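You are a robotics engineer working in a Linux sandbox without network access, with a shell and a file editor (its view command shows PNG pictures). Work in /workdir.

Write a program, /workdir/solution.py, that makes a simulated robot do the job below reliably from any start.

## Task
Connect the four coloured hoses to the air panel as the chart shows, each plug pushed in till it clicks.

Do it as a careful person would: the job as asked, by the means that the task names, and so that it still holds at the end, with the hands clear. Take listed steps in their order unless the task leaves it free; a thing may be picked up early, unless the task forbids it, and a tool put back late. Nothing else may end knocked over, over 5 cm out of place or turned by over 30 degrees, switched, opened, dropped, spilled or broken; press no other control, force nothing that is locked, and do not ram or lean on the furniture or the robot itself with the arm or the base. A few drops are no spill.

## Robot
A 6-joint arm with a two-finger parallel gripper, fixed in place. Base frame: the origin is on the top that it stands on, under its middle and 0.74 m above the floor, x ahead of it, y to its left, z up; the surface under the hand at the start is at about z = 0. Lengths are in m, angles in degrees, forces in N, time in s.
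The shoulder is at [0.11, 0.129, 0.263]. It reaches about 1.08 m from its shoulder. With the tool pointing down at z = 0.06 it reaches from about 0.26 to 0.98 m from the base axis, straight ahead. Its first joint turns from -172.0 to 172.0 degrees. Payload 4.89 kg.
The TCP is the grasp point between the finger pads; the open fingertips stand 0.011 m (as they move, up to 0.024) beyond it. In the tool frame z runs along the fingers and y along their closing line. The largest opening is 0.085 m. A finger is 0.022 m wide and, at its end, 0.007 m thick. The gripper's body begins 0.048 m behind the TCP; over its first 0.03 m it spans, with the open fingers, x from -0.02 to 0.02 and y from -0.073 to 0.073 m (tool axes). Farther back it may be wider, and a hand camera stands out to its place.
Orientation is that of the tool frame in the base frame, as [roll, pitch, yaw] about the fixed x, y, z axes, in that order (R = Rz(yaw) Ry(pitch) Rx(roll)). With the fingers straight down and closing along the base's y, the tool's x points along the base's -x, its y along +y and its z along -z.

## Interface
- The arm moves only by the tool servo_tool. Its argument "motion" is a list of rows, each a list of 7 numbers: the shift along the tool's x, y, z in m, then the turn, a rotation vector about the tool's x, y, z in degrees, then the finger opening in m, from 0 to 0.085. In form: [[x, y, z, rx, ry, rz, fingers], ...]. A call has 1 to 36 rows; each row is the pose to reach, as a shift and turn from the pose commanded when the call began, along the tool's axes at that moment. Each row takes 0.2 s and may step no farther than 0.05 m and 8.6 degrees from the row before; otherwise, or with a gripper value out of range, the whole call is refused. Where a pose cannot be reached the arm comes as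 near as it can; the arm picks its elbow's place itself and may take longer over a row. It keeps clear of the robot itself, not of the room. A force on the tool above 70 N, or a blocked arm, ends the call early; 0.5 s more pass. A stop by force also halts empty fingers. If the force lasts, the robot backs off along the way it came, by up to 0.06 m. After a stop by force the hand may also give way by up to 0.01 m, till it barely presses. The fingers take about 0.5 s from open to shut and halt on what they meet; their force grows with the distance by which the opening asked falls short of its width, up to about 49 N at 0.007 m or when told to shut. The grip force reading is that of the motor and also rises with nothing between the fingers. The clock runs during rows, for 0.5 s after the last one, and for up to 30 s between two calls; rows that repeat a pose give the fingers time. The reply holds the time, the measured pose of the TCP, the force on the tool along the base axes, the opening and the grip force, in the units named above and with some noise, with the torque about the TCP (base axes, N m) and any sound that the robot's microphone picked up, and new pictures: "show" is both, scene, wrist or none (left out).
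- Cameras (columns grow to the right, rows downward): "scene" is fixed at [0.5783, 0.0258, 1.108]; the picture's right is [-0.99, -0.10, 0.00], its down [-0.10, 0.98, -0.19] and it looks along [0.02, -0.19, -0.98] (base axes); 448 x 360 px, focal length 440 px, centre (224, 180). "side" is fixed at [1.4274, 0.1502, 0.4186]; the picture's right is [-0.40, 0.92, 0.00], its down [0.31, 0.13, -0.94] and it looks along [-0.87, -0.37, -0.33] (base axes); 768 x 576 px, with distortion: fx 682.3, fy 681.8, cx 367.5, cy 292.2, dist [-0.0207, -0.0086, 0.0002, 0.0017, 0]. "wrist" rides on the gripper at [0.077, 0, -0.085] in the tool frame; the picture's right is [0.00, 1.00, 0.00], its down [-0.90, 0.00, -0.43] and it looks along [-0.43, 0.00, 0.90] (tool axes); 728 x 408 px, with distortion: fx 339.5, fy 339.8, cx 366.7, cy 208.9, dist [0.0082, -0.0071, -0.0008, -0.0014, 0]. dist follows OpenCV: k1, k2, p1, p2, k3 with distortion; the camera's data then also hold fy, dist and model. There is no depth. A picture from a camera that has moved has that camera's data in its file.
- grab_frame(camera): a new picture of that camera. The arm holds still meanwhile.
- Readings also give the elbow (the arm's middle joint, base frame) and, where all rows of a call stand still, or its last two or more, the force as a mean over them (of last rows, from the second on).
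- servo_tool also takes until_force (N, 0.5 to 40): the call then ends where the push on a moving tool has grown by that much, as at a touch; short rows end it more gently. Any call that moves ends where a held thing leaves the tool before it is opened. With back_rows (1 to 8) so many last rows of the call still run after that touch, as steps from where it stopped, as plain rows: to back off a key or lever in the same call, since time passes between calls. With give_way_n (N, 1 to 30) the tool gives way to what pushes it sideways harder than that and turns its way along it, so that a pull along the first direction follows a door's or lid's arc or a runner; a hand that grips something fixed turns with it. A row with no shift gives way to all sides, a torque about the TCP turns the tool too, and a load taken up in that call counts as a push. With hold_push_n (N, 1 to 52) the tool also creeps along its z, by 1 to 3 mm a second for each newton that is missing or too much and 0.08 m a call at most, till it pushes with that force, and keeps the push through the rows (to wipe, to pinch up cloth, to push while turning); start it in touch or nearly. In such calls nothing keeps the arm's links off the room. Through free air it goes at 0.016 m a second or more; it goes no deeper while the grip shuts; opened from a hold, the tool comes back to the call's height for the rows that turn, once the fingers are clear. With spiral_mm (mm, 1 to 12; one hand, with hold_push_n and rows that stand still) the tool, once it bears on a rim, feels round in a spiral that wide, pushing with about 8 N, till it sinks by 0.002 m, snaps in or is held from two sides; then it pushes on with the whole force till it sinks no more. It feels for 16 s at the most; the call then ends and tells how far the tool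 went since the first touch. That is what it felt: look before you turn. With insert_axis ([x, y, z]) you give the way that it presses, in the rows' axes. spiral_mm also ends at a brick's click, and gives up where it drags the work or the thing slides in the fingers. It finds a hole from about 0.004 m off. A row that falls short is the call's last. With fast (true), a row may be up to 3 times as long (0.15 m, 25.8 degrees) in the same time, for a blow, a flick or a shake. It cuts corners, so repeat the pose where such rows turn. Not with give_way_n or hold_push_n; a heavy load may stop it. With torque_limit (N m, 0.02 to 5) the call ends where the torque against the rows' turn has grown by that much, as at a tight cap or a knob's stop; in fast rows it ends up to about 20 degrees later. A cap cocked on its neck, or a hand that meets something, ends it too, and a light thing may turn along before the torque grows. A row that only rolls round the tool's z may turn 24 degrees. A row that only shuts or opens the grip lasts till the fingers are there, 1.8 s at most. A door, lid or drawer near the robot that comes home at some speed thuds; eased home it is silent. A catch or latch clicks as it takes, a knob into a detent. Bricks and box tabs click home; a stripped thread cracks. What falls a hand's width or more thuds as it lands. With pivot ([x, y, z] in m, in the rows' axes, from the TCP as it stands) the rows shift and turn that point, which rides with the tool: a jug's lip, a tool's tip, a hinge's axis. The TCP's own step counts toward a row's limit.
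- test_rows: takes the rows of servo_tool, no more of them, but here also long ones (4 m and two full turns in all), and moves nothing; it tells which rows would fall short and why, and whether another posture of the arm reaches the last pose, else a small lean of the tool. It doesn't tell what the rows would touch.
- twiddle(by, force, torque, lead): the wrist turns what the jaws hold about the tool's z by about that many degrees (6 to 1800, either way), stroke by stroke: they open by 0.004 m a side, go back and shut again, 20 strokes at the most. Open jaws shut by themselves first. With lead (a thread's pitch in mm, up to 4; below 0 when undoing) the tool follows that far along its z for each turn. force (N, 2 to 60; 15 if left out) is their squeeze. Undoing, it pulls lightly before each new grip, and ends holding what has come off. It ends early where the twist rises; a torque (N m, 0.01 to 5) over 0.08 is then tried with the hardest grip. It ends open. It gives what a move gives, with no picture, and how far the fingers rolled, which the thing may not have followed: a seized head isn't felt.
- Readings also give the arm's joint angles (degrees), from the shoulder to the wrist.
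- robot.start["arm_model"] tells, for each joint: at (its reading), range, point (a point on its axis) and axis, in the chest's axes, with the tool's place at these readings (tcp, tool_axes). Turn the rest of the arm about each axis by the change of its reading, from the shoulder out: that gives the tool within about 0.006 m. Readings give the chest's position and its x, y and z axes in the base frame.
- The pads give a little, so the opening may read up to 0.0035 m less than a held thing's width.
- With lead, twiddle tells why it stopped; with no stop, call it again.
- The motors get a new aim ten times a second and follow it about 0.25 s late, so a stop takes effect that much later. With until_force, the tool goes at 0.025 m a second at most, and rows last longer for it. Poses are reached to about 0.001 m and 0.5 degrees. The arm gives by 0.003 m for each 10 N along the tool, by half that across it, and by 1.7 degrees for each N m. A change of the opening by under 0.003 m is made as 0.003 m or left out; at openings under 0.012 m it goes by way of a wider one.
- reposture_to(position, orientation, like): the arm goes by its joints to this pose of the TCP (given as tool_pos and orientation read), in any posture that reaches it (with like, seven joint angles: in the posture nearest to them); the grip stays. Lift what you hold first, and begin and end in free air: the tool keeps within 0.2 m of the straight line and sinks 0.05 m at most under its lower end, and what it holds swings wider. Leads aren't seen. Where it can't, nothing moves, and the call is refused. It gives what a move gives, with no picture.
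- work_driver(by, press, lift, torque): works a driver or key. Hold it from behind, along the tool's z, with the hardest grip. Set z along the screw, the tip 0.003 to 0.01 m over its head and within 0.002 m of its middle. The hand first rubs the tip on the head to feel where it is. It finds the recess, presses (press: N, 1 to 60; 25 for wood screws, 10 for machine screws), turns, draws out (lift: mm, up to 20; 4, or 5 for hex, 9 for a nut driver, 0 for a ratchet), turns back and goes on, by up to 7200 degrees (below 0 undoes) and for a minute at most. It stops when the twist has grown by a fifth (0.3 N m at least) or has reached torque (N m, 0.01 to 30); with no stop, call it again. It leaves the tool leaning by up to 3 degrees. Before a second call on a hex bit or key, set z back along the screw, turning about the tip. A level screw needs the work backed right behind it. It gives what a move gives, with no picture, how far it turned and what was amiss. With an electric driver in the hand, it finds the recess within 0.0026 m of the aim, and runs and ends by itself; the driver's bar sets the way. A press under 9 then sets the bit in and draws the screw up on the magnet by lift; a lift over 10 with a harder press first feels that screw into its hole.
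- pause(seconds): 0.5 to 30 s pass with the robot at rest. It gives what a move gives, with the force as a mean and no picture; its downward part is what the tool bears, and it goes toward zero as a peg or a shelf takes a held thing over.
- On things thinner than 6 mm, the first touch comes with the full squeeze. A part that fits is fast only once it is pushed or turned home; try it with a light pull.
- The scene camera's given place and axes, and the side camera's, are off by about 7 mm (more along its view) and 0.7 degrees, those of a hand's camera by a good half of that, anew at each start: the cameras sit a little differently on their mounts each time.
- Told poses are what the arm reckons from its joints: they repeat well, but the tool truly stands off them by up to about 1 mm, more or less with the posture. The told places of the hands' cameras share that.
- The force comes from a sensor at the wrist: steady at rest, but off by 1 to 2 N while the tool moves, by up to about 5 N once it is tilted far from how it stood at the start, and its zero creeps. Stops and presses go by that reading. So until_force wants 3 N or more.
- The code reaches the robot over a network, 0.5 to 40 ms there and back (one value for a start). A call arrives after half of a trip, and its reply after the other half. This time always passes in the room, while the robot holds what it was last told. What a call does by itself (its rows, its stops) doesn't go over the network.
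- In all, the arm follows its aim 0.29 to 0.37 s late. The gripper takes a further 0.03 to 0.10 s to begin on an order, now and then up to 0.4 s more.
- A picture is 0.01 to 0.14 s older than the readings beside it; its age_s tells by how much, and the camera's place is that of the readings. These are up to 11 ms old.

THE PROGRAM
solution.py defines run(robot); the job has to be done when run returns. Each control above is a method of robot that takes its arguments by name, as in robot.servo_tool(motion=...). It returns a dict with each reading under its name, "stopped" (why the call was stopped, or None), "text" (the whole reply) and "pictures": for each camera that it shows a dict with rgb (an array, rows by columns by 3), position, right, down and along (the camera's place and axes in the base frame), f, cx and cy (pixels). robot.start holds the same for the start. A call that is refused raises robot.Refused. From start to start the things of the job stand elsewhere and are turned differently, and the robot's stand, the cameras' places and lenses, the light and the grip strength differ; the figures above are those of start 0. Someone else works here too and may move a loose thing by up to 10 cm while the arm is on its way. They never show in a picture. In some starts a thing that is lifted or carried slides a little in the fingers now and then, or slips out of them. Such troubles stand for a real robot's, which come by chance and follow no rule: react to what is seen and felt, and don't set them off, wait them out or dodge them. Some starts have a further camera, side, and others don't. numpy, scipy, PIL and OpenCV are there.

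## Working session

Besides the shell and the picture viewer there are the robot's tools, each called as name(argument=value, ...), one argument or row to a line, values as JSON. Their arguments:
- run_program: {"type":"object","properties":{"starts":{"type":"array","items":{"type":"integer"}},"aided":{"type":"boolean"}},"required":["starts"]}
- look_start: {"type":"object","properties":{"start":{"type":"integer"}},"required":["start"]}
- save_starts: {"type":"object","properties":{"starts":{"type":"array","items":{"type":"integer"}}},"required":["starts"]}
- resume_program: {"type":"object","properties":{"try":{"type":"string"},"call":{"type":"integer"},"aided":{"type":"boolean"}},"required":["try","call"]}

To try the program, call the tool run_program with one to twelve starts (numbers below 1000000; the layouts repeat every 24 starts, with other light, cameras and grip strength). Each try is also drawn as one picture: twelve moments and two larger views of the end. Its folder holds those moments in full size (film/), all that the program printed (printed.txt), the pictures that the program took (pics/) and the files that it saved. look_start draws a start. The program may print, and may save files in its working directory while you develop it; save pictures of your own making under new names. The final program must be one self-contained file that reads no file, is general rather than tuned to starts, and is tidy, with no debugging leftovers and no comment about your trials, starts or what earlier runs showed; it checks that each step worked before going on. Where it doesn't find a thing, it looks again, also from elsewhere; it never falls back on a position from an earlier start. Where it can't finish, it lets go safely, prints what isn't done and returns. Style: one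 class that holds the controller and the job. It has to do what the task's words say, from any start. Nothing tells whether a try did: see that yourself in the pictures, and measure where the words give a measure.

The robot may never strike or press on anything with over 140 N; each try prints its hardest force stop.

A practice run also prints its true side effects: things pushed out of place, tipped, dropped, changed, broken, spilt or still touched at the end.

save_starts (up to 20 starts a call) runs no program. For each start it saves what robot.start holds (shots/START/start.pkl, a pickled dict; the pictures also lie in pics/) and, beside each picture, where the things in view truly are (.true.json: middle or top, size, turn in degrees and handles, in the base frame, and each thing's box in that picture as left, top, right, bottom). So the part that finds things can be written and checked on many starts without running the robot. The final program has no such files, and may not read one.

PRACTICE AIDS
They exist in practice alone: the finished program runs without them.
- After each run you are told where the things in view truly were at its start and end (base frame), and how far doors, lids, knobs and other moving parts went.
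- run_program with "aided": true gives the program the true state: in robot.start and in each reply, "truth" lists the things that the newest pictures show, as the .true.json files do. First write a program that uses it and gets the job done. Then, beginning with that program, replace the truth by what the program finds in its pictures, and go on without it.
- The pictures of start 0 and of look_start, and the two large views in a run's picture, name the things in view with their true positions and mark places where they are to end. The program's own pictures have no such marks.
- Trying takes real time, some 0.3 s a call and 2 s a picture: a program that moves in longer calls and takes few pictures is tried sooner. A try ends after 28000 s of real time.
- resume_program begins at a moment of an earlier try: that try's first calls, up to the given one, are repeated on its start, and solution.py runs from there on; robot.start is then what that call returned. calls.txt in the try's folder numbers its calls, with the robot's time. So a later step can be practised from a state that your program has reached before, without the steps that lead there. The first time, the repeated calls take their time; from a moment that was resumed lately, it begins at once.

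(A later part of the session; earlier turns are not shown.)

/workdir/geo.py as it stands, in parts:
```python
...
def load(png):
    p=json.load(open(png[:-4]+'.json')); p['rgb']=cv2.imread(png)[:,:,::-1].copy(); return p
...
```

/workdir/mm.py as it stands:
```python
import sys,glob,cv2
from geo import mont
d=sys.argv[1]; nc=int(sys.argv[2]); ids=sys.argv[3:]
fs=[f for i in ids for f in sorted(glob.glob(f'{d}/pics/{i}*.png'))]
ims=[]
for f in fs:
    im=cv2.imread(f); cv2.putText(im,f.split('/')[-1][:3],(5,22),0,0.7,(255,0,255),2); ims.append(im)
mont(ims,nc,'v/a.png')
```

```bash
cd /workdir; cat runs/003_start0/solution.py | sed -n 30,200p; echo ------; cat runs/007_start0/solution.py | sed -n 30,200p; ls runs/003_start0/pics runs/007_start0/pics | grep png; cat runs/007_start0/printed.txt | tail -40
```

```text
    for x in (0.75,0.55,0.35):
        b.go([x,-0.25,0.15],frame(90)); b.snap()
    for x in (0.35,0.55,0.75):
        b.go([x,-0.28,0.07],frame(90)); b.snap()
    for x in (0.75,0.55,0.35):
        b.go([x,-0.25,0.08],frame(90,25)); b.snap()
    b.go([0.55,-0.27,0.1],frame(60,10)); b.snap()
    b.go([0.55,-0.27,0.1],frame(120,10)); b.snap()
    b.go([0.55,-0.3,0.13],frame(180,0)); b.snap();b.snap('side')
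    b.go([0.55,-0.3,0.13],frame(90,0)); b.snap()
    b.go([0.55,-0.3,0.13],frame(10,0)); b.snap()
    b.go([0.55,-0.2,0.13],frame(90,0),w=0.03,hold=3); b.snap(); b.snap('side')
    b.go([0.55,-0.2,0.13],frame(90,0),w=0.014,hold=3); b.snap()
    b.go([0.55,-0.2,0.13],frame(90,0),w=0.0,hold=3); b.snap(); b.snap('side')
    b.go([0.55,-0.05,0.04],frame(90,0),w=0.0);
    b.go([0.55,-0.05,0.0],frame(90,0),w=0.0,step=0.002,until_force=4); b.snap('side')
    b.go([0.55,-0.05,0.05],frame(90,0),w=0.014,hold=3);
    b.go([0.55,-0.05,0.0],frame(90,0),step=0.002,until_force=4);
    b.go([0.55,-0.05,0.05],frame(90,0),w=0.03,hold=3);
    b.go([0.55,-0.05,0.0],frame(90,0),step=0.002,until_force=4);
    b.go([0.55,-0.05,0.1],frame(90,0));
    b.save()
------
    def say(s):
        print(' | '.join(l for l in s.last['text'].split('\n') if not l.startswith(('chest','elbow','joint'))))
def run(robot):
    b=B(robot); t0=time.time()
    b.go([0.666,-0.215,0.07],frame(1.5),w=0.03)
    b.go([0.666,-0.215,0.026],frame(1.5),step=0.01)
    b.go([0.666,-0.215,0.026],frame(1.5),w=0.0,hold=3); b.snap()
    b.go([0.75,-0.19,0.42],frame(40),step=0.025); b.snap('side'); b.snap()
    b.go([0.55,0.0,0.42],frame(70),step=0.025); b.snap('side'); b.snap()
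    b.go(b.cp,b.cR);b.snap();b.go(b.cp,b.cR);b.snap()
    b.go([0.53,-0.03,0.34],frame(70),step=0.02); b.snap('side'); b.snap()
    b.go([0.47,-0.17,0.22],frame(70),step=0.02); b.snap('side'); b.snap()
    b.go([0.42,-0.255,0.11],frame(90),step=0.02); b.snap('side'); b.snap()
    b.go([0.4195,-0.274,0.0595],frame(90),step=0.01,hold=1); b.snap()
    for y in np.arange(-0.286,-0.31,-0.002):
        o=b.go([0.4195,y,0.0595],frame(90),step=0.002)
        if 'heard' in o: print(o['heard']); break
    p=b.pose()[0]
    b.go(p,frame(90),hold=1); b.go(p,frame(90),w=0.026,hold=2)
    b.go(p+[0,0.01,0.08],frame(90)); b.snap(); b.snap('side'); b.snap('scene')
    b.go([0.85,0.0,0.2],frame(193),w=0.026,hold=1); b.snap('side')
    b.go([0.85,0.0,0.2],frame(103),w=0.026,hold=1); b.snap('side')
    b.go([0.55,0.0,0.40],frame(90,-12),w=0.085,hold=1); b.snap(); b.snap('scene')
    for p in ([0.98,-0.1],[0.95,-0.3],[0.92,-0.3],[0.25,-0.1],[0.2,-0.25],[0.1,-0.3],[0.1,-0.4],[0.27,0.0],[0.1,-0.2]):
        d=b.cR.T@(np.r_[p,0.026]-b.cp); rv=Rot.from_matrix(b.cR.T@frame(150)).as_rotvec(degrees=True)
        o=robot.test_rows(motion=[[*map(float,d),*map(float,rv),0.03]]); print(p,{k:v for k,v in o.items() if k!='text'})
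    print(time.time()-t0)
    b.save()
000_scene.png
000_side.png
000_wrist.png
002_wrist.png
003_scene.png
005_wrist.png
007_wrist.png
010_wrist.png
012_wrist.png
014_wrist.png
016_wrist.png
019_wrist.png
021_wrist.png
023_wrist.png
026_wrist.png
028_wrist.png
030_wrist.png
031_side.png
034_wrist.png
036_wrist.png
039_wrist.png
040_side.png
042_wrist.png
044_wrist.png
045_side.png
049_side.png
000_scene.png
000_side.png
000_wrist.png
005_wrist.png
008_side.png
009_wrist.png
011_side.png
012_wrist.png
014_wrist.png
016_wrist.png
019_side.png
020_wrist.png
022_side.png
023_wrist.png
026_side.png
027_wrist.png
029_wrist.png
044_wrist.png
045_side.png
046_scene.png
048_side.png
051_side.png
053_wrist.png
054_scene.png
t: 5.2 | tool_pos: [0.666, -0.2152, 0.0696] | orientation: [-179.9, 0.0, 1.5] | contact_force: [-0.3, 0.5, 0.8] | moment: [-0.09, -0.04, 0.01] | width: 0.0296 | grasp_force: 0.1
t: 6.8 | tool_pos: [0.6659, -0.2151, 0.0264] | orientation: [180.0, -0.1, 1.7] | contact_force: [0.6, 0.4, 0.3] | moment: [-0.09, 0.09, 0.01] | width: 0.0296 | grasp_force: 0.1
t: 8.2 | tool_pos: [0.666, -0.2152, 0.0265] | orientation: [180.0, -0.1, 1.7] | contact_force: [0.8, 0.4, 0.2] | mean force: [0.61, 0.34, 0.19] | moment: [-0.08, 0.09, 0.01] | width: 0.0159 | grasp_force: 49.5
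t: 12.2 | tool_pos: [0.7503, -0.1899, 0.4196] | orientation: [-179.9, 0.5, 39.7] | contact_force: [0.0, 0.3, -0.7] | moment: [-0.08, 0.0, -0.01] | width: 0.0159 | grasp_force: 49.2
t: 15.3 | tool_pos: [0.5505, -0.0002, 0.42] | orientation: [179.8, 0.1, 70.1] | contact_force: [0.5, 0.4, -0.6] | moment: [-0.06, 0.08, 0.01] | width: 0.0159 | grasp_force: 48.3
t: 16.1 | tool_pos: [0.5503, -0.0001, 0.4197] | orientation: [179.8, 0.1, 70.1] | contact_force: [0.2, 0.2, -0.7] | mean force: [0.39, 0.25, -0.71] | moment: [-0.05, 0.04, 0.01] | width: 0.0159 | grasp_force: 48.6
t: 16.9 | tool_pos: [0.5504, -0.0001, 0.4197] | orientation: [179.8, 0.1, 70.1] | contact_force: [0.1, 0.3, -0.5] | mean force: [0.37, 0.25, -0.66] | moment: [-0.05, 0.03, 0.01] | width: 0.0159 | grasp_force: 48.4
t: 18.6 | tool_pos: [0.53, -0.0295, 0.3392] | orientation: [179.8, 0.1, 70.1] | contact_force: [0.6, -0.1, -0.1] | moment: [-0.01, 0.07, 0.01] | width: 0.0159 | grasp_force: 48.5
t: 21.3 | tool_pos: [0.4696, -0.1695, 0.2198] | orientation: [179.9, -0.2, 70.1] | contact_force: [0.2, 0.5, 0.2] | moment: [-0.08, 0.04, 0.01] | width: 0.0159 | grasp_force: 48.8
t: 23.6 | tool_pos: [0.4188, -0.2541, 0.1093] | orientation: [-180.0, -0.2, 89.9] | contact_force: [0.8, 0.1, -0.3] | moment: [-0.03, 0.12, 0.01] | width: 0.0159 | grasp_force: 48.5
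t: 25.6 | tool_pos: [0.4189, -0.2731, 0.0589] | orientation: [-180.0, -0.2, 89.8] | contact_force: [0.4, -0.4, 0.0] | moment: [0.04, 0.05, 0.0] | width: 0.0159 | grasp_force: 48.8
t: 27.6 | tool_pos: [0.4193, -0.2848, 0.059] | orientation: [180.0, -0.4, 89.9] | contact_force: [1.0, 4.2, 0.5] | moment: [-0.07, 0.04, 0.02] | width: 0.0159 | grasp_force: 48.5
t: 28.6 | tool_pos: [0.4193, -0.2851, 0.0593] | orientation: [179.9, -0.7, 90.0] | contact_force: [4.4, 7.7, -0.5] | moment: [0.0, 0.01, 0.09] | width: 0.0159 | grasp_force: 49.1
t: 29.6 | tool_pos: [0.4198, -0.2867, 0.0594] | orientation: [179.9, -0.6, 90.0] | contact_force: [3.7, 9.0, 2.0] | moment: [0.02, 0.01, 0.07] | width: 0.0159 | grasp_force: 48.8
t: 30.6 | tool_pos: [0.4198, -0.2892, 0.0595] | orientation: [-180.0, -0.6, 90.0] | contact_force: [2.6, 8.5, 1.7] | moment: [0.03, -0.03, 0.07] | width: 0.0159 | grasp_force: 49.3
t: 31.6 | tool_pos: [0.4199, -0.2899, 0.0595] | orientation: [180.0, -0.8, 90.0] | contact_force: [2.4, 12.6, 2.9] | moment: [0.12, -0.05, 0.06] | width: 0.0159 | grasp_force: 48.8
t: 32.6 | tool_pos: [0.4198, -0.2908, 0.0597] | orientation: [179.9, -1.0, 90.1] | contact_force: [3.3, 16.1, 3.6] | moment: [0.28, -0.09, 0.09] | width: 0.0159 | grasp_force: 48.7
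t: 33.6 | tool_pos: [0.4199, -0.2921, 0.0597] | orientation: [179.8, -1.1, 90.2] | contact_force: [5.3, 18.7, 2.7] | moment: [0.21, -0.09, 0.14] | width: 0.0159 | grasp_force: 48.6
t: 34.6 | tool_pos: [0.4197, -0.2928, 0.0596] | orientation: [179.8, -1.2, 90.2] | contact_force: [5.3, 22.3, 4.4] | moment: [0.26, -0.1, 0.14] | width: 0.0159 | grasp_force: 48.8
t: 35.6 | tool_pos: [0.4199, -0.2953, 0.0598] | orientation: [179.8, -1.2, 90.2] | contact_force: [5.5, 20.4, 4.0] | moment: [0.24, -0.07, 0.11] | width: 0.0159 | grasp_force: 48.6 | heard: snap
snap
t: 36.6 | tool_pos: [0.4201, -0.2955, 0.0594] | orientation: [180.0, -0.2, 89.9] | contact_force: [1.4, -2.4, -1.1] | moment: [0.03, -0.02, 0.04] | width: 0.0159 | grasp_force: 48.3
t: 38.0 | tool_pos: [0.4189, -0.2947, 0.0596] | orientation: [180.0, -0.1, 89.9] | contact_force: [0.6, 0.2, 0.5] | mean force: [0.73, -0.33, 0.14] | moment: [-0.03, 0.09, 0.0] | width: 0.0264 | grasp_force: 0.2
t: 39.2 | tool_pos: [0.4203, -0.285, 0.1401] | orientation: [179.9, -0.1, 89.9] | contact_force: [0.1, 0.0, -0.4] | moment: [-0.01, 0.01, -0.01] | width: 0.0264 | grasp_force: 0.1
t: 42.6 | tool_pos: [0.8503, 0.0004, 0.1984] | orientation: [-179.9, -0.4, -166.8] | contact_force: [-0.4, -0.3, -0.3] | moment: [0.03, -0.07, 0.0] | width: 0.0264 | grasp_force: 0.1
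t: 45.8 | tool_pos: [0.8507, 0.0001, 0.1994] | orientation: [-179.9, -0.2, 102.8] | contact_force: [0.5, 0.2, -0.4] | moment: [-0.04, 0.07, 0.0] | width: 0.0264 | grasp_force: 0.1
t: 48.6 | tool_pos: [0.5495, 0.0006, 0.3992] | orientation: [-179.9, -11.9, 90.1] | contact_force: [-0.2, -0.1, 0.2] | moment: [0.01, 0.0, -0.01] | width: 0.0848 | grasp_force: 0.1
[0.98, -0.1] {'stopped': None, 'every row is in reach': '', 'pictures': {}}
[0.95, -0.3] {'stopped': None, 'would fall short': 'row 1 (row 1: joint 3 at its end (1 is at the shoulder); short by 0.016 m and 1.0 degrees; no clear posture reaches the last pose from here; it does with the tool turned by [8.0, -29.0, 0.0] degrees about the base axes)', 'pictures': {}}
[0.92, -0.3] {'stopped': None, 'every row is in reach': '', 'pictures': {}}
[0.25, -0.1] {'stopped': None, 'would fall short': "row 1 (row 1: the arm would meet the robot's body; short by 0.092 m and 11.0 degrees; another posture of the arm reaches the last pose)", 'pictures': {}}
[0.2, -0.25] {'stopped': None, 'every row is in reach': '', 'pictures': {}}
[0.1, -0.3] {'stopped': None, 'every row is in reach': '', 'pictures': {}}
[0.1, -0.4] {'stopped': None, 'every row is in reach': '', 'pictures': {}}
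[0.27, 0.0] {'stopped': None, 'would fall short': "row 1 (row 1: the arm would meet the robot's body; short by 0.088 m and 11.0 degrees; another posture of the arm reaches the last pose)", 'pictures': {}}
[0.1, -0.2] {'stopped': None, 'would fall short': "row 1 (row 1: the arm would meet the robot's body; short by 0.183 m and 18.0 degrees; no clear posture reaches the last pose from here)", 'pictures': {}}
55.20549750328064
```

View /workdir/start0/pics/000_scene.png

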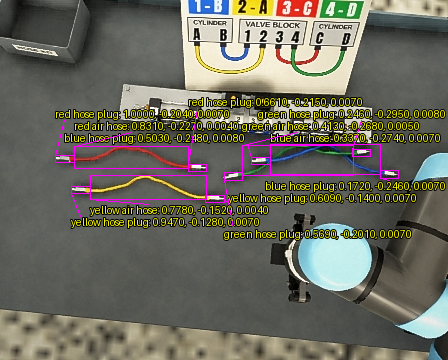

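```bash
cd /workdir; python3 mm.py runs/003_start0 3 '0??_w'; python3 coarse.py >/tmp/coarse.txt; cp v/a.png v/layouts.png; head -24 /tmp/coarse.txt;  python3 mm.py runs/003_start0 3 '0??_w'
```

```text
0 True [0.64 0.53] [ 0.56 -0.3 ] 0 b(-388,54) b(-57,52) g(-314,5) g(9,99) r(101,85) r(440,96) y(49,160) y(387,172)
1 True [0.55 0.45] [ 0.55 -0.34] 0 b(-371,-26) b(-45,65) g(-351,29) g(-33,146) r(68,16) r(403,-36) y(47,159) y(386,171)
2 True [0.61 0.44] [ 0.443 -0.378] 314 b(-346,16) b(-12,73) g(-381,193) g(-41,195) r(104,82) r(434,3) y(11,230) y(349,250)
3 True [0.57 0.47] [ 0.535 -0.3  ] 0 b(-337,39) b(2,16) g(-241,171) g(78,280) r(105,-5) r(444,-6) y(-45,284) y(294,268)
4 True [0.5  0.44] [ 0.605 -0.33 ] 0 b(-282,-24) b(53,37) g(-465,73) g(-149,196) r(57,114) r(395,95) y(121,105) y(459,129)
5 True [0.52 0.45] [ 0.55 -0.29] 2 b(-474,-27) b(-146,58) g(-314,199) g(13,287) r(113,64) r(447,15) y(17,43) y(350,33)
6 True [0.64 0.49] [ 0.6  -0.36] 0 b(-439,-52) b(-105,5) g(-296,215) g(19,89) r(108,77) r(444,38) y(45,181) y(384,194)
7 True [0.62 0.5 ] [ 0.61  -0.355] 0 b(-380,47) b(-42,72) g(-293,272) g(42,220) r(-3,22) r(323,118) y(114,154) y(450,103)
8 True [0.35 0.35] [ 0.689 -0.092] 314 b(77,-186) b(414,-161) g(46,-237) g(385,-246) r(-432,-173) r(-97,-169) y(-502,-136) y(-181,-257)
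9 True [0.59 0.44] [ 0.625 -0.25 ] 0 b(-446,26) b(-116,101) g(-303,247) g(13,125) r(-68,30) r(271,50) y(47,181) y(386,175)
10 True [0.54 0.47] [ 0.58 -0.21] 0 b(-307,2) b(7,129) g(-256,203) g(81,161) r(119,53) r(436,-68) y(43,58) y(371,143)
11 True [0.5 0.4] [ 0.613 -0.352] 358 b(-385,224) b(-65,111) g(-428,108) g(-94,51) r(-10,27) r(314,129) y(23,236) y(358,183)
12 True [0.53 0.44] [ 0.62  -0.285] 0 b(-382,91) b(-44,124) g(-354,266) g(-27,178) r(-21,74) r(312,132) y(124,152) y(461,113)
13 True [0.51 0.48] [ 0.56 -0.3 ] 0 b(-352,126) b(-32,228) g(-313,277) g(19,184) r(96,47) r(432,97) y(-64,280) y(275,270)
14 True [0.53 0.44] [ 0.565 -0.295] 0 b(-448,27) b(-109,33) g(-377,203) g(-50,115) r(53,80) r(391,52) y(61,242) y(386,146)
15 True [0.55 0.43] [ 0.51  -0.335] 0 b(-309,179) b(29,213) g(-505,69) g(-167,97) r(68,94) r(407,100) y(89,140) y(408,255)
16 True [0.66 0.58] [ 0.6  -0.36] 0 b(-361,107) b(-23,96) g(-414,149) g(-78,196) r(81,25) r(419,51) y(45,194) y(365,306)
17 True [0.49 0.46] [ 0.56 -0.25] 0 b(-372,75) b(-35,40) g(-304,39) g(19,138) r(-10,2) r(330,34) y(125,130) y(458,193)
18 True [0.47 0.4 ] [ 0.495 -0.335] 0 b(-256,206) b(72,119) g(-364,-4) g(-34,75) r(113,73) r(444,3) y(3,199) y(333,124)
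19 True [0.46 0.42] [ 0.595 -0.299] 2 b(-301,11) b(38,31) g(-359,237) g(-21,237) r(64,92) r(389,-2) y(90,143) y(427,178)
20 True [0.72 0.58] [ 0.605 -0.36 ] 0 b(-367,118) b(-36,45) g(-424,205) g(-91,140) r(-54,5) r(285,1) y(-39,258) y(285,159)
21 True [0.57 0.51] [ 0.62  -0.245] 0 b(-287,35) b(51,18) g(-285,215) g(40,120) r(-6,188) r(324,112) y(20,244) y(359,226)
22 True [0.47 0.41] [ 0.54 -0.3 ] 0 b(-370,76) b(-37,12) g(-311,206) g(3,80) r(-51,135) r(282,199) y(20,141) y(358,166)
23 True [0.56 0.47] [ 0.555 -0.295] 0 b(-386,96) b(-59,3) g(-303,262) g(32,209) r(36,62) r(332,75) y(72,146) y(390,27)
```

View /workdir/v/a.png

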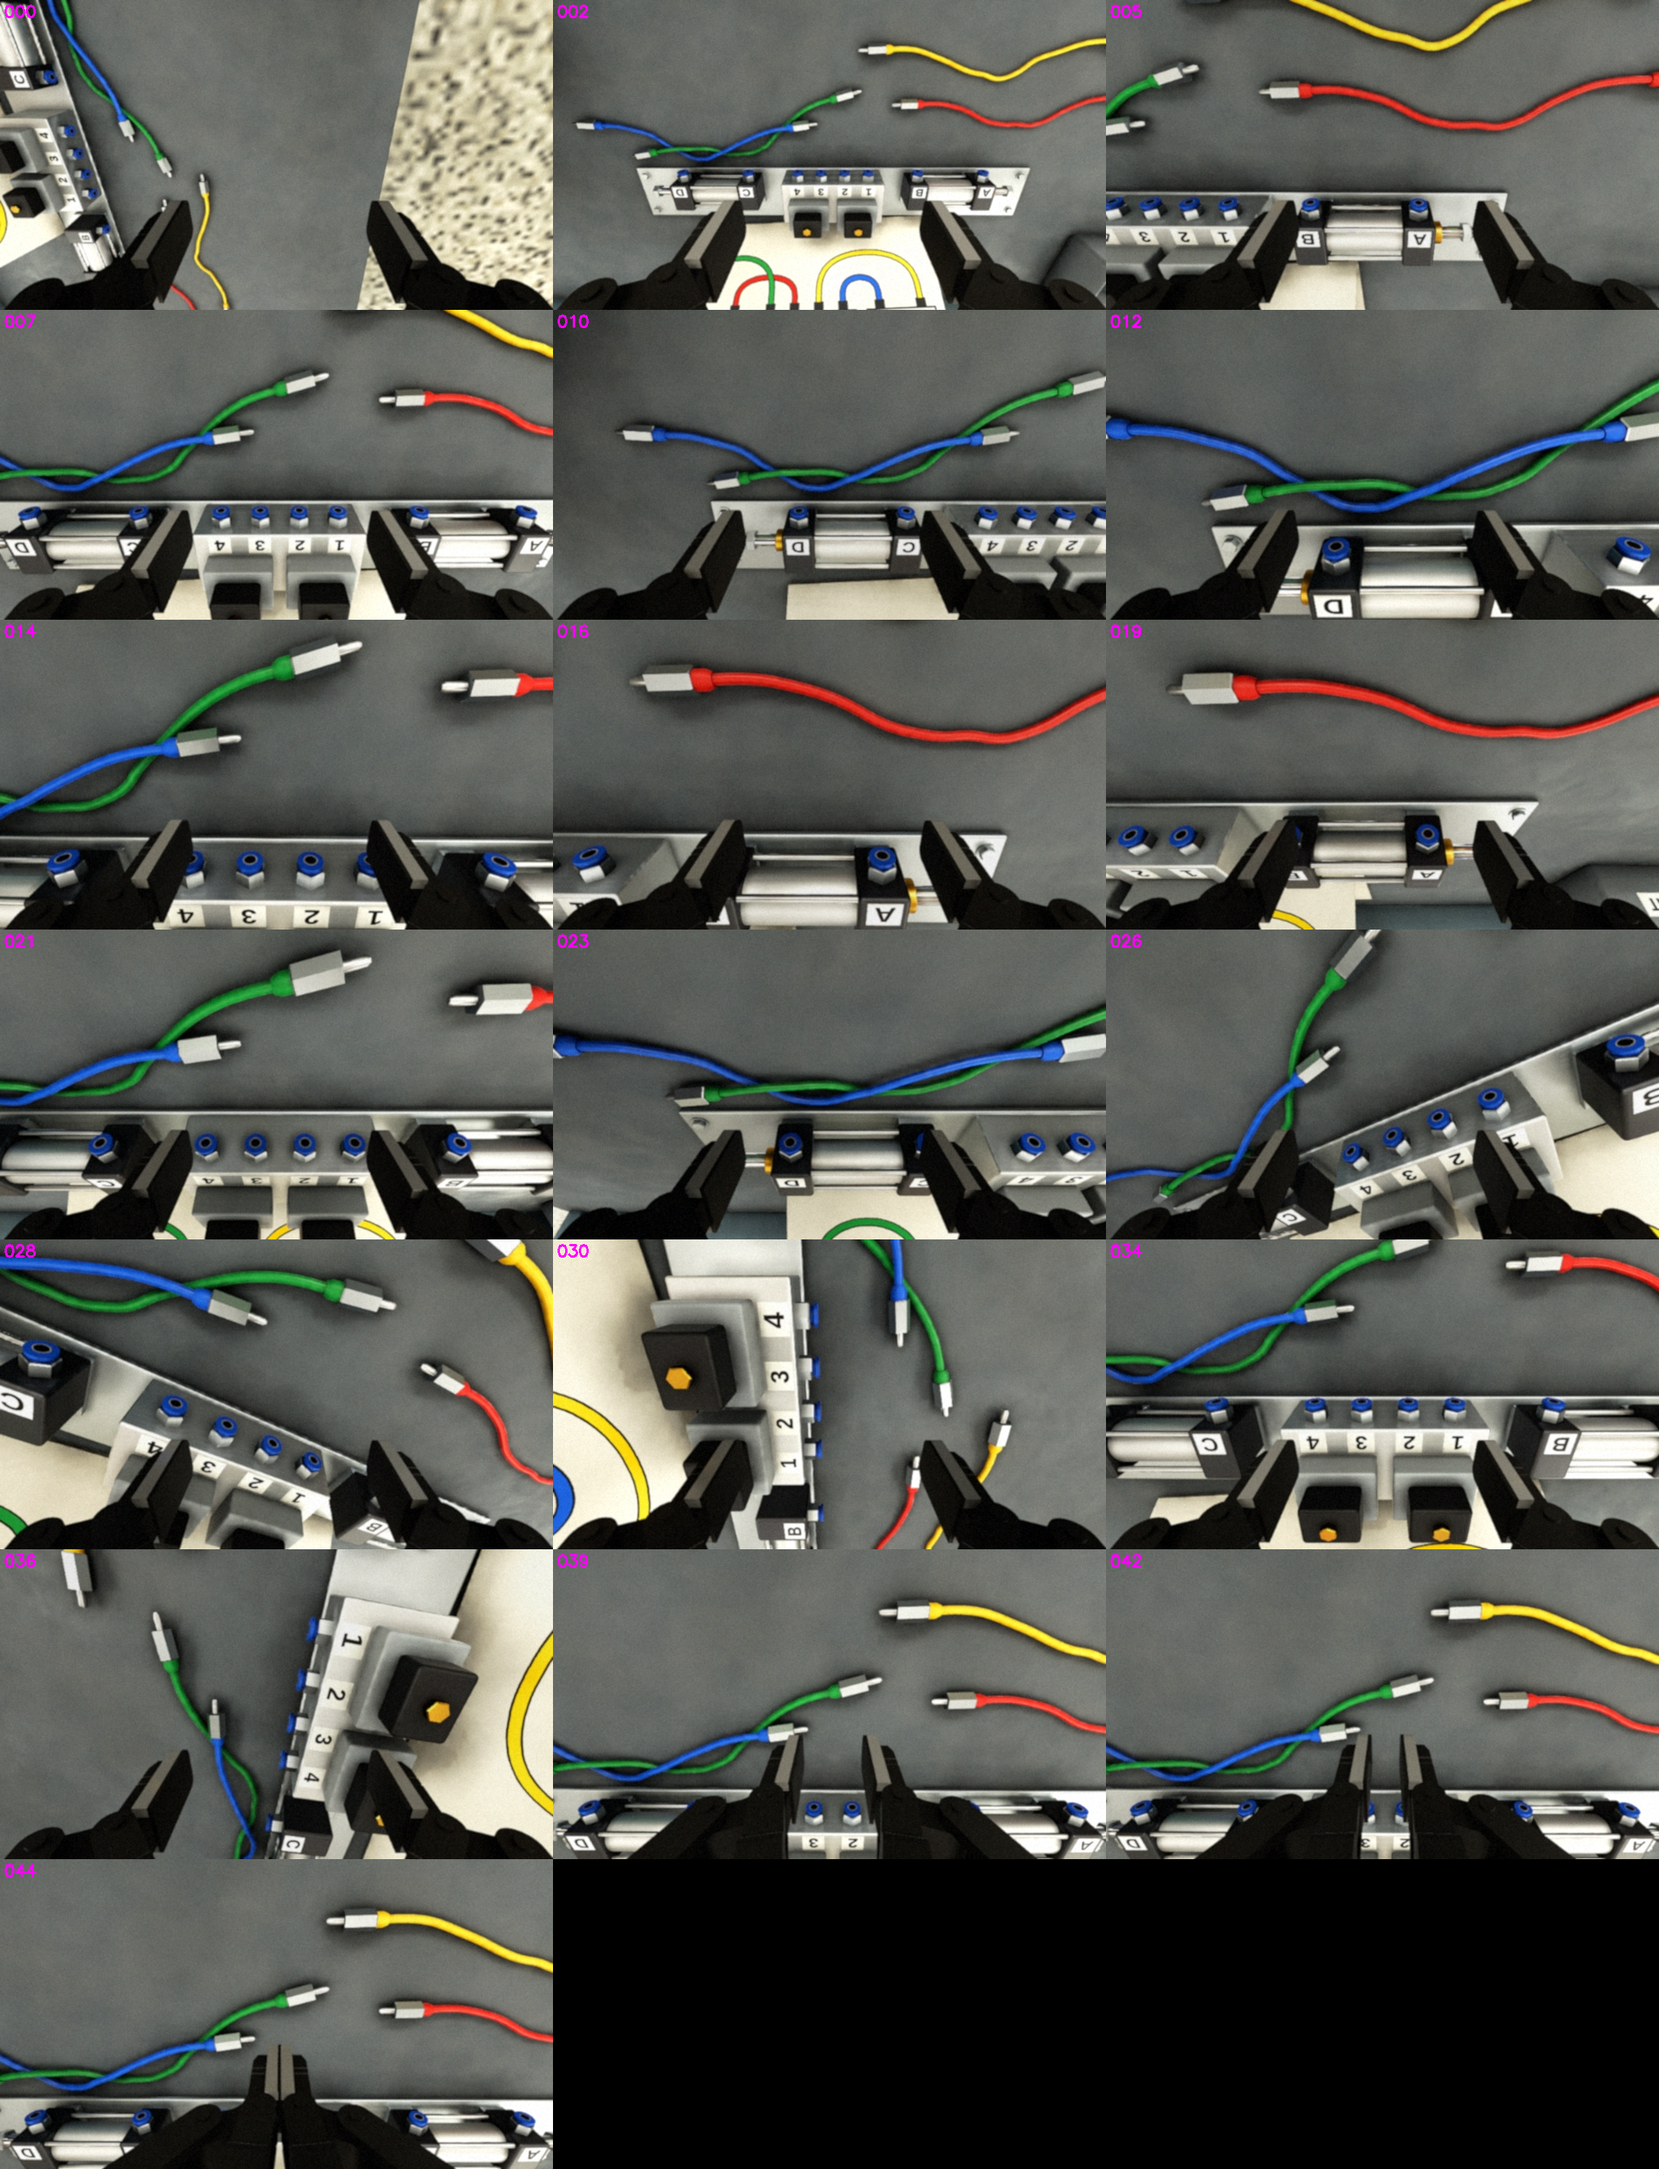

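View /workdir/v/layouts.png

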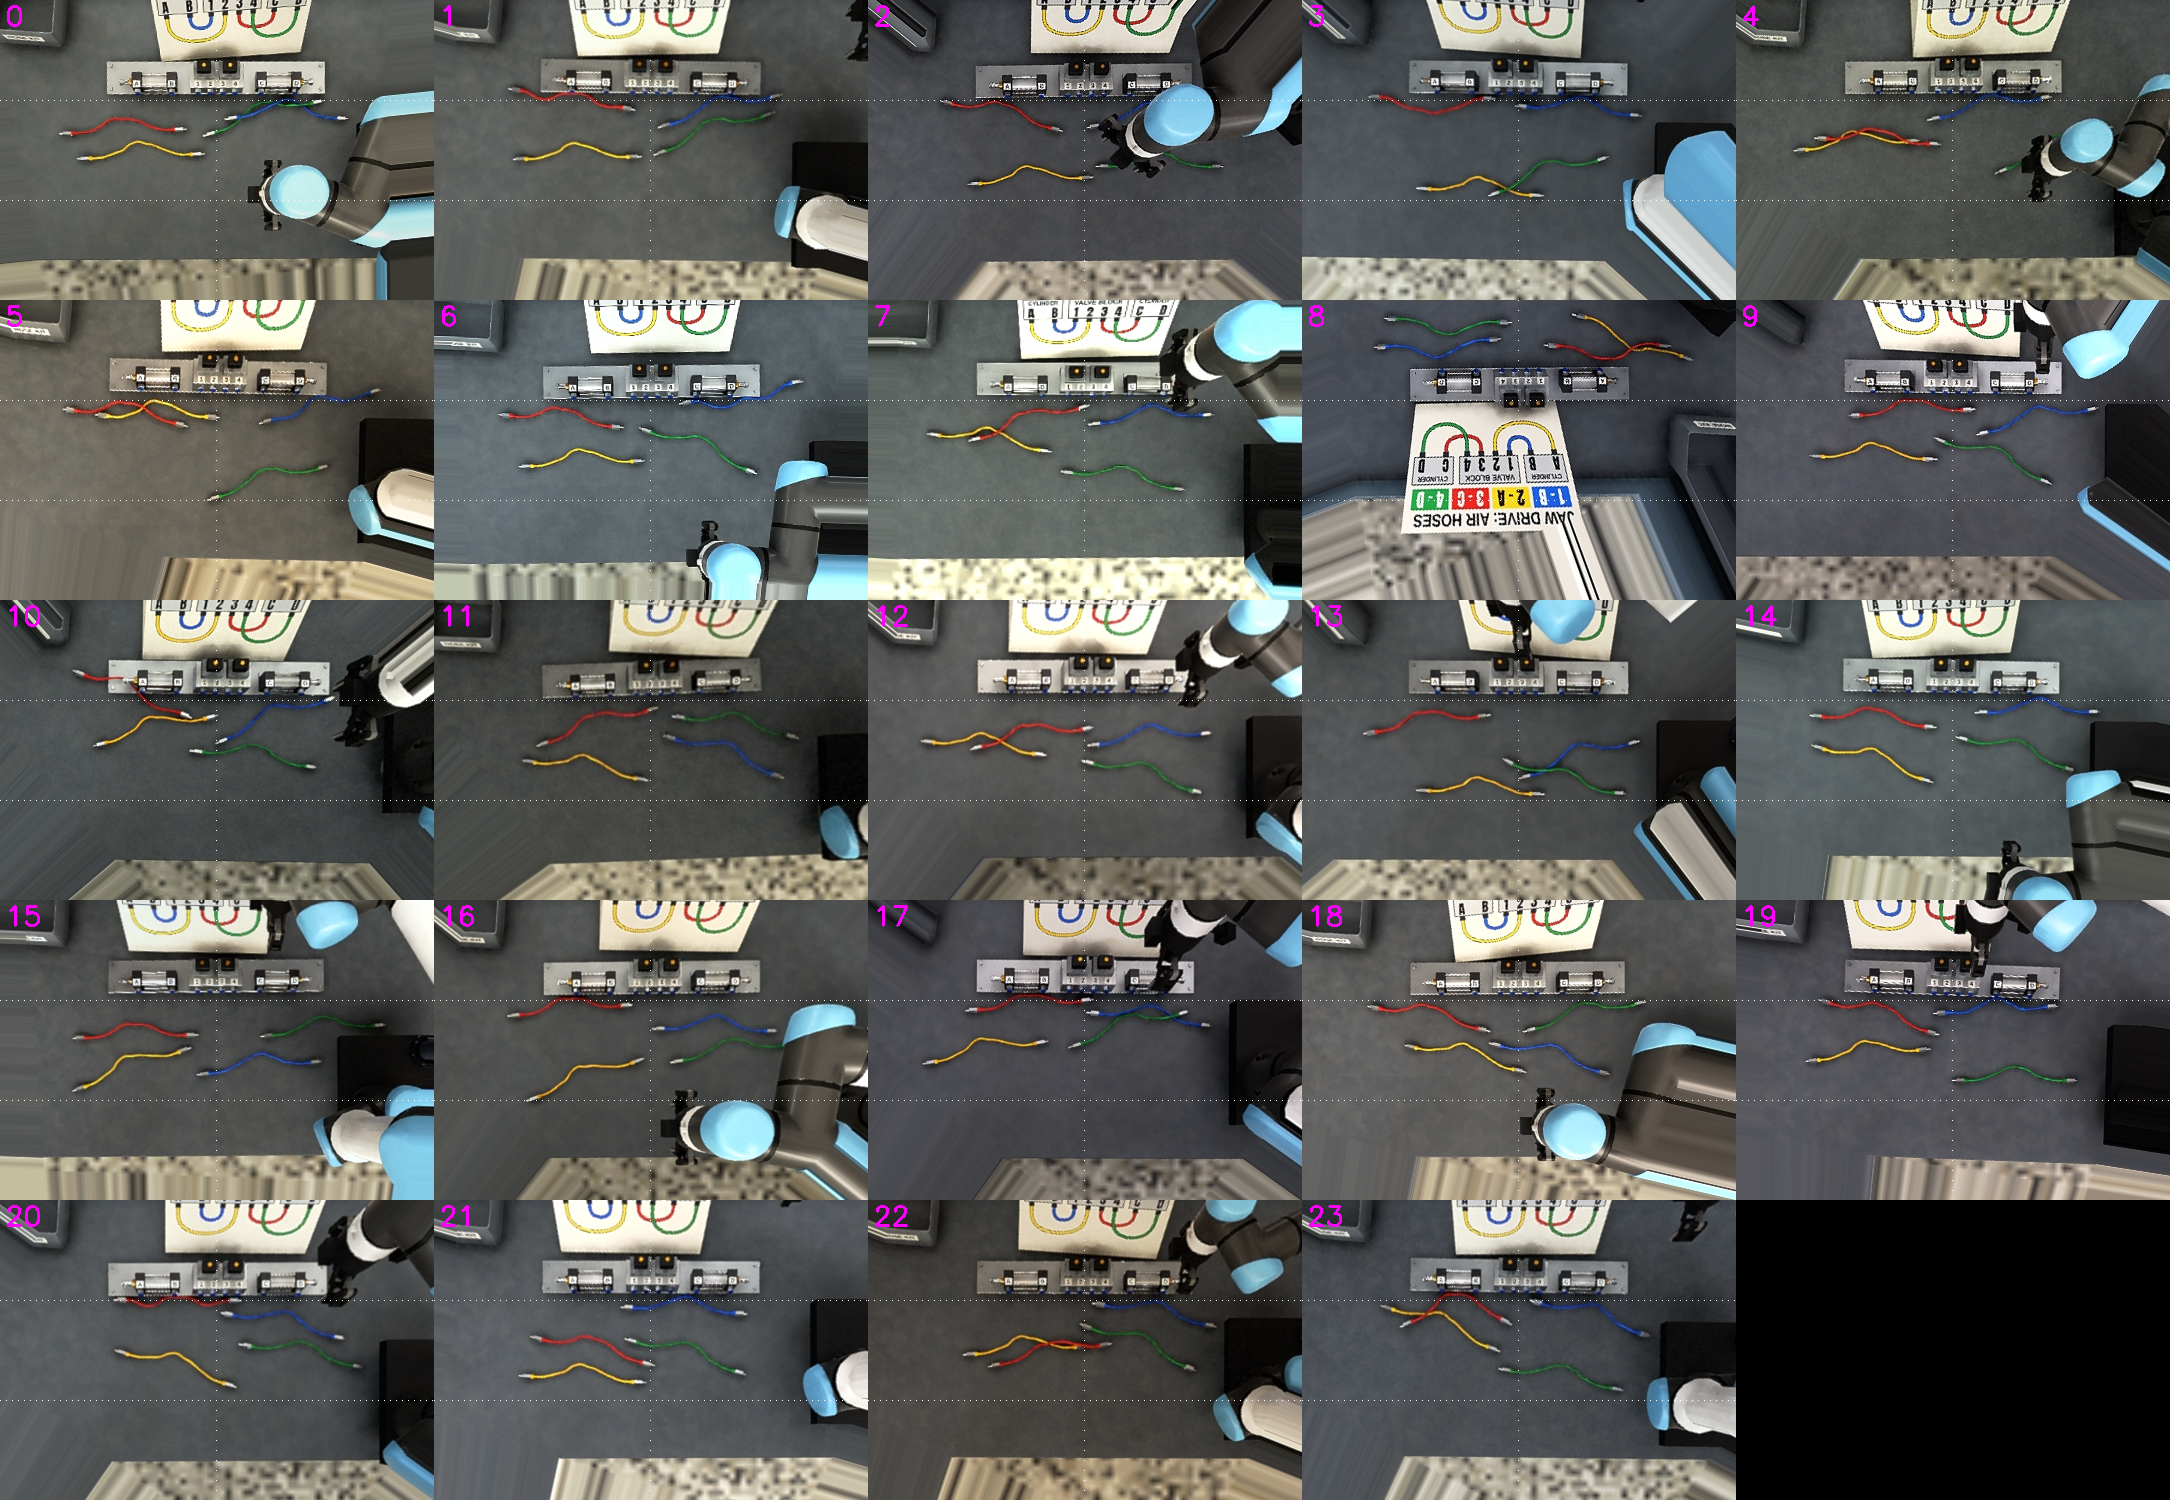

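```bash
cd /workdir; python3 -c "
import pickle,numpy as np
G=pickle.load(open('coarse.pkl','rb'))
for s in list(range(24))+list(range(1000,1020)):
    d=pickle.load(open(f'shots/{s}/start.pkl','rb')); q=G[s]
    p=np.array(d['tool_pos']); cs,sn=np.cos(q[3]),np.sin(q[3]); r=p[:2]-q[1:3]
    print(s,s%24,d['tool_pos'],d['orientation'],d['joint angles'],d['width'],np.round([cs*r[0]+sn*r[1],-sn*r[0]+cs*r[1]],2), d['chest position'], np.round(d['pictures']['wrist']['f']), d['pictures']['wrist']['rgb'].shape)
print(d.keys()); print(d['arm_model'])
"
```

```text
0 0 [0.4465, -0.0058, 0.3091] [-179.9, 0.1, -179.9] [-21.1, -15.0, 0.0, 123.2, 108.3, 90.1, -21.2] 0.0853 [-0.11  0.29] [0.0, -0.0001, 0.263] 340.0 (408, 728, 3)
1 1 [0.1346, -0.4098, 0.3197] [180.0, 0.0, -180.0] [-98.4, -10.7, 0.0, 118.3, 107.6, 90.0, -98.5] 0.0853 [-0.42 -0.07] [-0.0001, -0.0001, 0.2633] 340.0 (408, 728, 3)
2 2 [0.5895, -0.2239, 0.3382] [-180.0, 0.0, 180.0] [-36.4, 10.9, 0.0, 93.9, 104.8, 90.0, -36.4] 0.0853 [-0.01  0.21] [-0.0, -0.0001, 0.2631] 340.0 (408, 728, 3)
3 3 [0.2423, -0.459, 0.3309] [180.0, 0.0, -180.0] [-84.1, 0.1, 0.0, 106.9, 107.0, 90.0, -84.1] 0.0853 [-0.29 -0.16] [0.0, -0.0002, 0.2631] 340.0 (408, 728, 3)
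4 4 [0.4714, -0.0591, 0.2857] [180.0, 0.0, -179.9] [-27.0, -9.0, 0.0, 122.3, 113.3, 90.0, -27.1] 0.0851 [-0.13  0.27] [0.0001, 0.0003, 0.2631] 340.0 (408, 728, 3)
5 5 [0.366, -0.4324, 0.3624] [-180.0, 0.0, -179.9] [-69.4, 3.9, 0.0, 98.2, 102.2, 90.0, -69.5] 0.0851 [-0.19 -0.14] [-0.0002, 0.0, 0.263] 340.0 (408, 728, 3)
6 6 [0.4882, 0.0766, 0.2907] [-180.0, 0.0, -179.9] [-7.8, -6.4, 0.0, 119.3, 112.9, 90.0, -7.8] 0.0853 [-0.11  0.44] [0.0001, 0.0, 0.263] 340.0 (408, 728, 3)
7 7 [0.4762, -0.343, 0.3873] [180.0, 0.0, 180.0] [-53.9, 4.7, 0.0, 93.7, 98.4, 90.0, -53.8] 0.0852 [-0.13  0.01] [-0.0, -0.0001, 0.2629] 340.0 (408, 728, 3)
8 8 [0.4352, 0.1579, 0.3671] [180.0, 0.0, 180.0] [3.6, -13.9, 0.0, 113.6, 99.7, 90.0, 3.6] 0.0852 [-0.36 -0.01] [-0.0, -0.0002, 0.2629] 340.0 (408, 728, 3)
9 9 [0.3494, -0.2551, 0.3832] [-180.0, 0.0, -180.0] [-61.7, -17.6, 0.0, 113.9, 96.4, 90.0, -61.7] 0.0851 [-0.28 -0.01] [0.0001, 0.0001, 0.2629] 340.0 (408, 728, 3)
10 10 [0.4717, -0.0527, 0.3943] [-179.9, 0.0, -179.9] [-26.1, -13.2, 0.0, 109.2, 96.0, 90.1, -26.2] 0.0851 [-0.11  0.16] [-0.0, -0.0001, 0.2629] 340.0 (408, 728, 3)
11 11 [0.296, -0.5316, 0.3897] [180.0, 0.0, -180.0] [-79.4, 10.5, 0.0, 86.7, 97.1, 90.0, -79.4] 0.0853 [-0.31 -0.19] [0.0001, -0.0002, 0.263] 340.0 (408, 728, 3)
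12 12 [0.4706, -0.2067, 0.3516] [-179.9, 0.0, -179.9] [-43.7, -5.6, 0.0, 109.3, 103.7, 90.1, -43.7] 0.0851 [-0.15  0.08] [0.0, 0.0, 0.2631] 340.0 (408, 728, 3)
13 13 [0.4863, -0.3228, 0.339] [-180.0, 0.0, -179.9] [-51.6, 5.4, 0.0, 100.1, 105.5, 90.0, -51.7] 0.085 [-0.07 -0.02] [0.0001, 0.0002, 0.2629] 340.0 (408, 728, 3)
14 14 [0.4466, 0.1757, 0.3309] [-180.0, 0.0, -179.8] [6.0, -10.0, 0.0, 116.0, 106.1, 90.0, 5.9] 0.0851 [-0.12  0.47] [0.0001, -0.0, 0.263] 340.0 (408, 728, 3)
15 15 [0.3726, -0.3969, 0.3644] [-179.9, 0.0, -179.9] [-67.2, 0.5, 0.0, 101.5, 102.1, 90.0, -67.2] 0.0853 [-0.14 -0.06] [-0.0, 0.0, 0.2631] 340.0 (408, 728, 3)
16 16 [0.6259, 0.0316, 0.3541] [180.0, 0.0, 180.0] [-10.5, 9.2, 0.0, 93.5, 102.8, 90.0, -10.5] 0.0853 [0.03 0.39] [0.0, -0.0002, 0.2631] 340.0 (408, 728, 3)
17 17 [0.4837, -0.1812, 0.3655] [-180.0, 0.0, 180.0] [-40.1, -5.8, 0.0, 107.4, 101.5, 90.0, -40.1] 0.0851 [-0.08  0.07] [-0.0, -0.0, 0.263] 340.0 (408, 728, 3)
18 18 [0.4886, 0.0125, 0.3391] [-180.0, 0.0, -179.9] [-16.5, -9.7, 0.0, 114.6, 105.0, 90.0, -16.6] 0.0851 [-0.01  0.35] [0.0, 0.0, 0.2631] 340.0 (408, 728, 3)
19 19 [0.5678, -0.279, 0.3304] [-180.0, 0.0, -180.0] [-42.2, 11.7, 0.0, 94.1, 105.8, 90.0, -42.2] 0.0851 [-0.03  0.02] [-0.0001, 0.0, 0.2629] 340.0 (408, 728, 3)
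20 20 [0.4377, -0.286, 0.3656] [180.0, 0.0, 180.0] [-53.6, -4.0, 0.0, 105.6, 101.7, 90.0, -53.5] 0.0851 [-0.17  0.07] [-0.0, 0.0, 0.263] 340.0 (408, 728, 3)
21 21 [0.3366, -0.3835, 0.3082] [-180.0, 0.0, 180.0] [-70.7, -1.8, 0.0, 112.4, 110.5, 90.0, -70.7] 0.0853 [-0.28 -0.14] [-0.0, 0.0, 0.263] 340.0 (408, 728, 3)
22 22 [0.3593, -0.265, 0.2909] [179.9, 0.0, -179.9] [-61.2, -11.8, 0.0, 123.7, 111.8, 89.9, -61.2] 0.0853 [-0.18  0.03] [-0.0001, -0.0002, 0.263] 340.0 (408, 728, 3)
23 23 [0.2291, -0.4015, 0.2909] [-180.0, 0.0, 180.0] [-85.1, -6.3, 0.0, 119.2, 112.9, 90.0, -85.1] 0.0853 [-0.33 -0.11] [0.0001, -0.0, 0.2629] 340.0 (408, 728, 3)
1000 16 [0.4438, 0.1142, 0.3026] [-180.0, 0.0, 180.0] [-3.0, -12.4, 0.0, 122.3, 109.9, 90.0, -3.0] 0.0853 [-0.19  0.47] [0.0002, 0.0001, 0.263] 340.0 (408, 728, 3)
1001 17 [0.2556, -0.4007, 0.3089] [-180.0, -0.1, -180.0] [-81.4, -5.7, 0.0, 115.9, 110.1, 90.1, -81.4] 0.0852 [0.31 0.03] [-0.0, 0.0, 0.263] 340.0 (408, 728, 3)
1002 18 [0.6159, 0.0635, 0.3719] [180.0, 0.0, -179.9] [-7.4, 7.8, 0.0, 92.5, 100.3, 90.0, -7.4] 0.0853 [0.11 0.4 ] [-0.0002, 0.0001, 0.263] 340.0 (408, 728, 3)
1003 19 [0.4599, 0.0286, 0.3602] [180.0, 0.0, 180.0] [-15.5, -14.6, 0.0, 115.2, 100.6, 90.0, -15.5] 0.0853 [-0.14  0.32] [-0.0001, -0.0, 0.263] 340.0 (408, 728, 3)
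1004 20 [0.3313, -0.4366, 0.3188] [-180.0, 0.0, -179.9] [-73.3, 3.4, 0.0, 105.4, 108.8, 90.0, -73.4] 0.0851 [-0.24 -0.08] [0.0002, 0.0, 0.263] 340.0 (408, 728, 3)
1005 21 [0.4021, 0.1628, 0.3714] [180.0, 0.1, 180.0] [4.7, -18.4, 0.0, 116.2, 97.8, 90.0, 4.7] 0.0853 [-0.21  0.39] [-0.0, -0.0001, 0.2631] 340.0 (408, 728, 3)
1006 22 [0.5347, -0.0752, 0.3873] [-180.0, 0.0, -179.9] [-25.2, -3.5, 0.0, 102.0, 98.5, 90.0, -25.3] 0.0853 [-0.02  0.23] [-0.0, -0.0001, 0.2631] 340.0 (408, 728, 3)
1007 23 [0.6259, 0.0574, 0.2896] [-180.0, 0.0, -179.9] [-7.8, 12.2, 0.0, 99.9, 112.0, 90.0, -7.9] 0.0852 [0.08 0.37] [-0.0001, 0.0001, 0.2632] 340.0 (408, 728, 3)
1008 0 [0.5595, -0.084, 0.3468] [180.0, 0.0, -179.9] [-24.9, 1.2, 0.0, 103.4, 104.6, 90.0, -25.0] 0.0852 [0.02 0.2 ] [0.0001, 0.0001, 0.2631] 340.0 (408, 728, 3)
1009 1 [0.3398, -0.3201, 0.3898] [180.0, 0.0, -179.9] [-67.2, -11.6, 0.0, 108.6, 97.0, 90.0, -67.3] 0.0851 [-0.21  0.01] [-0.0001, -0.0001, 0.2631] 340.0 (408, 728, 3)
1010 2 [0.3506, -0.4388, 0.3114] [179.9, -0.1, 179.9] [-71.2, 5.5, 0.0, 104.3, 109.6, 90.0, -71.2] 0.0852 [-0.04 -0.11] [0.0001, 0.0002, 0.2629] 340.0 (408, 728, 3)
1011 3 [0.5574, 0.0846, 0.3452] [-179.8, -0.1, -179.6] [-5.6, 1.1, 0.0, 103.7, 104.7, 90.2, -6.0] 0.0852 [-0.01  0.39] [0.0001, -0.0, 0.2631] 340.0 (408, 728, 3)
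1012 4 [0.4091, -0.2023, 0.3793] [-179.9, -0.2, 179.9] [-49.4, -14.6, 0.0, 112.3, 97.6, 90.2, -49.2] 0.0852 [-0.2   0.14] [0.0001, 0.0002, 0.263] 340.0 (408, 728, 3)
1013 5 [0.5335, -0.2878, 0.3794] [180.0, 0.0, -180.0] [-45.3, 6.9, 0.0, 92.5, 99.3, 90.0, -45.3] 0.0851 [-0.01  0.01] [0.0002, -0.0001, 0.2629] 340.0 (408, 728, 3)
1014 6 [0.4216, -0.2171, 0.3834] [-179.8, -0.1, -180.0] [-49.4, -12.0, 0.0, 109.8, 97.9, 90.2, -49.4] 0.0852 [-0.18  0.14] [-0.0, 0.0001, 0.2628] 340.0 (408, 728, 3)
1015 7 [0.2913, -0.3464, 0.2928] [-180.0, -0.1, -180.0] [-75.0, -9.3, 0.0, 121.4, 112.1, 90.1, -75.0] 0.0851 [-0.3  0. ] [-0.0, -0.0001, 0.263] 340.0 (408, 728, 3)
1016 8 [0.5145, 0.0828, 0.2915] [-179.9, 0.1, -180.0] [-6.5, -2.5, 0.0, 115.6, 113.2, 90.1, -6.5] 0.0853 [-0.25  0.01] [0.0001, -0.0001, 0.2631] 340.0 (408, 728, 3)
1017 9 [0.5121, -0.0478, 0.3804] [-179.9, 0.0, -179.9] [-23.2, -7.2, 0.0, 106.3, 99.2, 90.0, -23.3] 0.0853 [-0.08  0.21] [-0.0001, 0.0, 0.2628] 340.0 (408, 728, 3)
1018 10 [0.5659, -0.1716, 0.3525] [-180.0, 0.0, 180.0] [-33.3, 4.9, 0.0, 98.7, 103.6, 90.0, -33.3] 0.0853 [-0.04  0.05] [-0.0001, -0.0, 0.2629] 340.0 (408, 728, 3)
1019 11 [0.4615, -0.0303, 0.3784] [-179.9, 0.1, -179.9] [-23.8, -14.9, 0.0, 112.7, 97.9, 90.0, -23.9] 0.0853 [-0.13  0.33] [0.0001, -0.0001, 0.2629] 340.0 (408, 728, 3)
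dict_keys(['stopped', 'text', 't', 'tool_pos', 'orientation', 'contact_force', 'moment', 'width', 'grasp_force', 'joint angles', 'elbow', 'chest position', 'chest axes', 'pictures', 'arm_model'])
{'at': [-23.76, -14.88, 0.0, 112.7, 97.91, 90.05, -23.85], 'range': [[-170.0, 170.0], [-95.0, 112.0], [0.0, 0.0], [2.0, 164.0], [-66.0, 273.0], [-170.0, 170.0], [-175.0, 175.0]], 'point': [[0.06, 0.0, 0.0], [0.1156, 0.1263, 0.0], [0.1156, 0.1263, 0.0], [-0.0371, 0.0504, 0.4108], [0.3184, -0.1061, 0.3574], [0.3695, 0.0101, 0.3574], [0.4612, -0.0303, 0.2576]], 'axis': [[0.0, 0.0, 1.0], [0.4029, 0.9153, 0.0], [0.0, 0.0, 0.0], [0.4029, 0.9153, 0.0], [-0.4029, -0.9153, 0.0], [-0.9152, 0.4029, -0.0016], [0.0011, -0.0014, -1.0]], 'slides': [False, False, False, False, False, False, False], 'tcp': [0.4613, -0.0305, 0.1155], 'tool_axes': [[-1.0, -0.0016, -0.0011], [-0.0016, 1.0, -0.0014], [0.0011, -0.0014, -1.0]]}
```

```bash
cd /workdir; python3 mm.py runs/007_start0 3 '0??_w' '0[1-4]?_si'; cat runs/004_start0/solution.py | sed -n 30,200p; ls runs/004_start0/pics runs/006_start0/pics | grep png
```

```text
    b.go([0.666,-0.215,0.07],frame(1.5),w=0.035,hold=2); b.snap()
    b.go([0.666,-0.215,0.026],frame(1.5),step=0.01,hold=2); b.snap()
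    b.go([0.666,-0.215,0.026],frame(1.5),w=0.0,hold=3); b.snap(); b.snap('side')
    b.go([0.666,-0.215,0.08],frame(1.5),step=0.02,hold=1); b.snap()
    b.go([0.5318,-0.24,0.08],frame(90),step=0.02,hold=1); b.snap(); b.snap('side'); b.snap('scene')
    b.go([0.5318,-0.274,0.059],frame(90),step=0.01,hold=2); b.snap()
    b.go([0.5318,-0.279,0.059],frame(90),step=0.01,hold=2); b.snap()
    for y in np.arange(-0.281,-0.306,-0.002):
        o=b.go([0.5318,y,0.059],frame(90),step=0.01,hold=2)
        if o['contact_force'][1]>45: break
    print(o.keys())
    b.snap(); b.snap('side')
    p,R=b.pose()
    b.go(p+[0,0.003,0],frame(90),hold=2)
    b.go(p+[0,0.006,0],frame(90),hold=2)
    p,R=b.pose()
    b.go(p,frame(90),w=0.028,hold=3); b.snap()
    b.go(p+[0,0,0.06],frame(90),hold=1); b.snap(); b.snap('side'); b.snap('scene')
    b.save()
000_scene.png
000_side.png
000_wrist.png
003_wrist.png
005_wrist.png
007_wrist.png
008_side.png
010_wrist.png
013_wrist.png
014_side.png
015_scene.png
017_wrist.png
019_wrist.png
035_wrist.png
036_side.png
040_wrist.png
043_wrist.png
044_side.png
045_scene.png
024_wrist.png
030_wrist.png
036_wrist.png
042_wrist.png
048_wrist.png
054_wrist.png
060_wrist.png
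066_wrist.png
072_wrist.png
078_wrist.png
084_wrist.png
090_wrist.png
096_wrist.png
102_wrist.png
108_wrist.png
114_wrist.png
119_wrist.png
```

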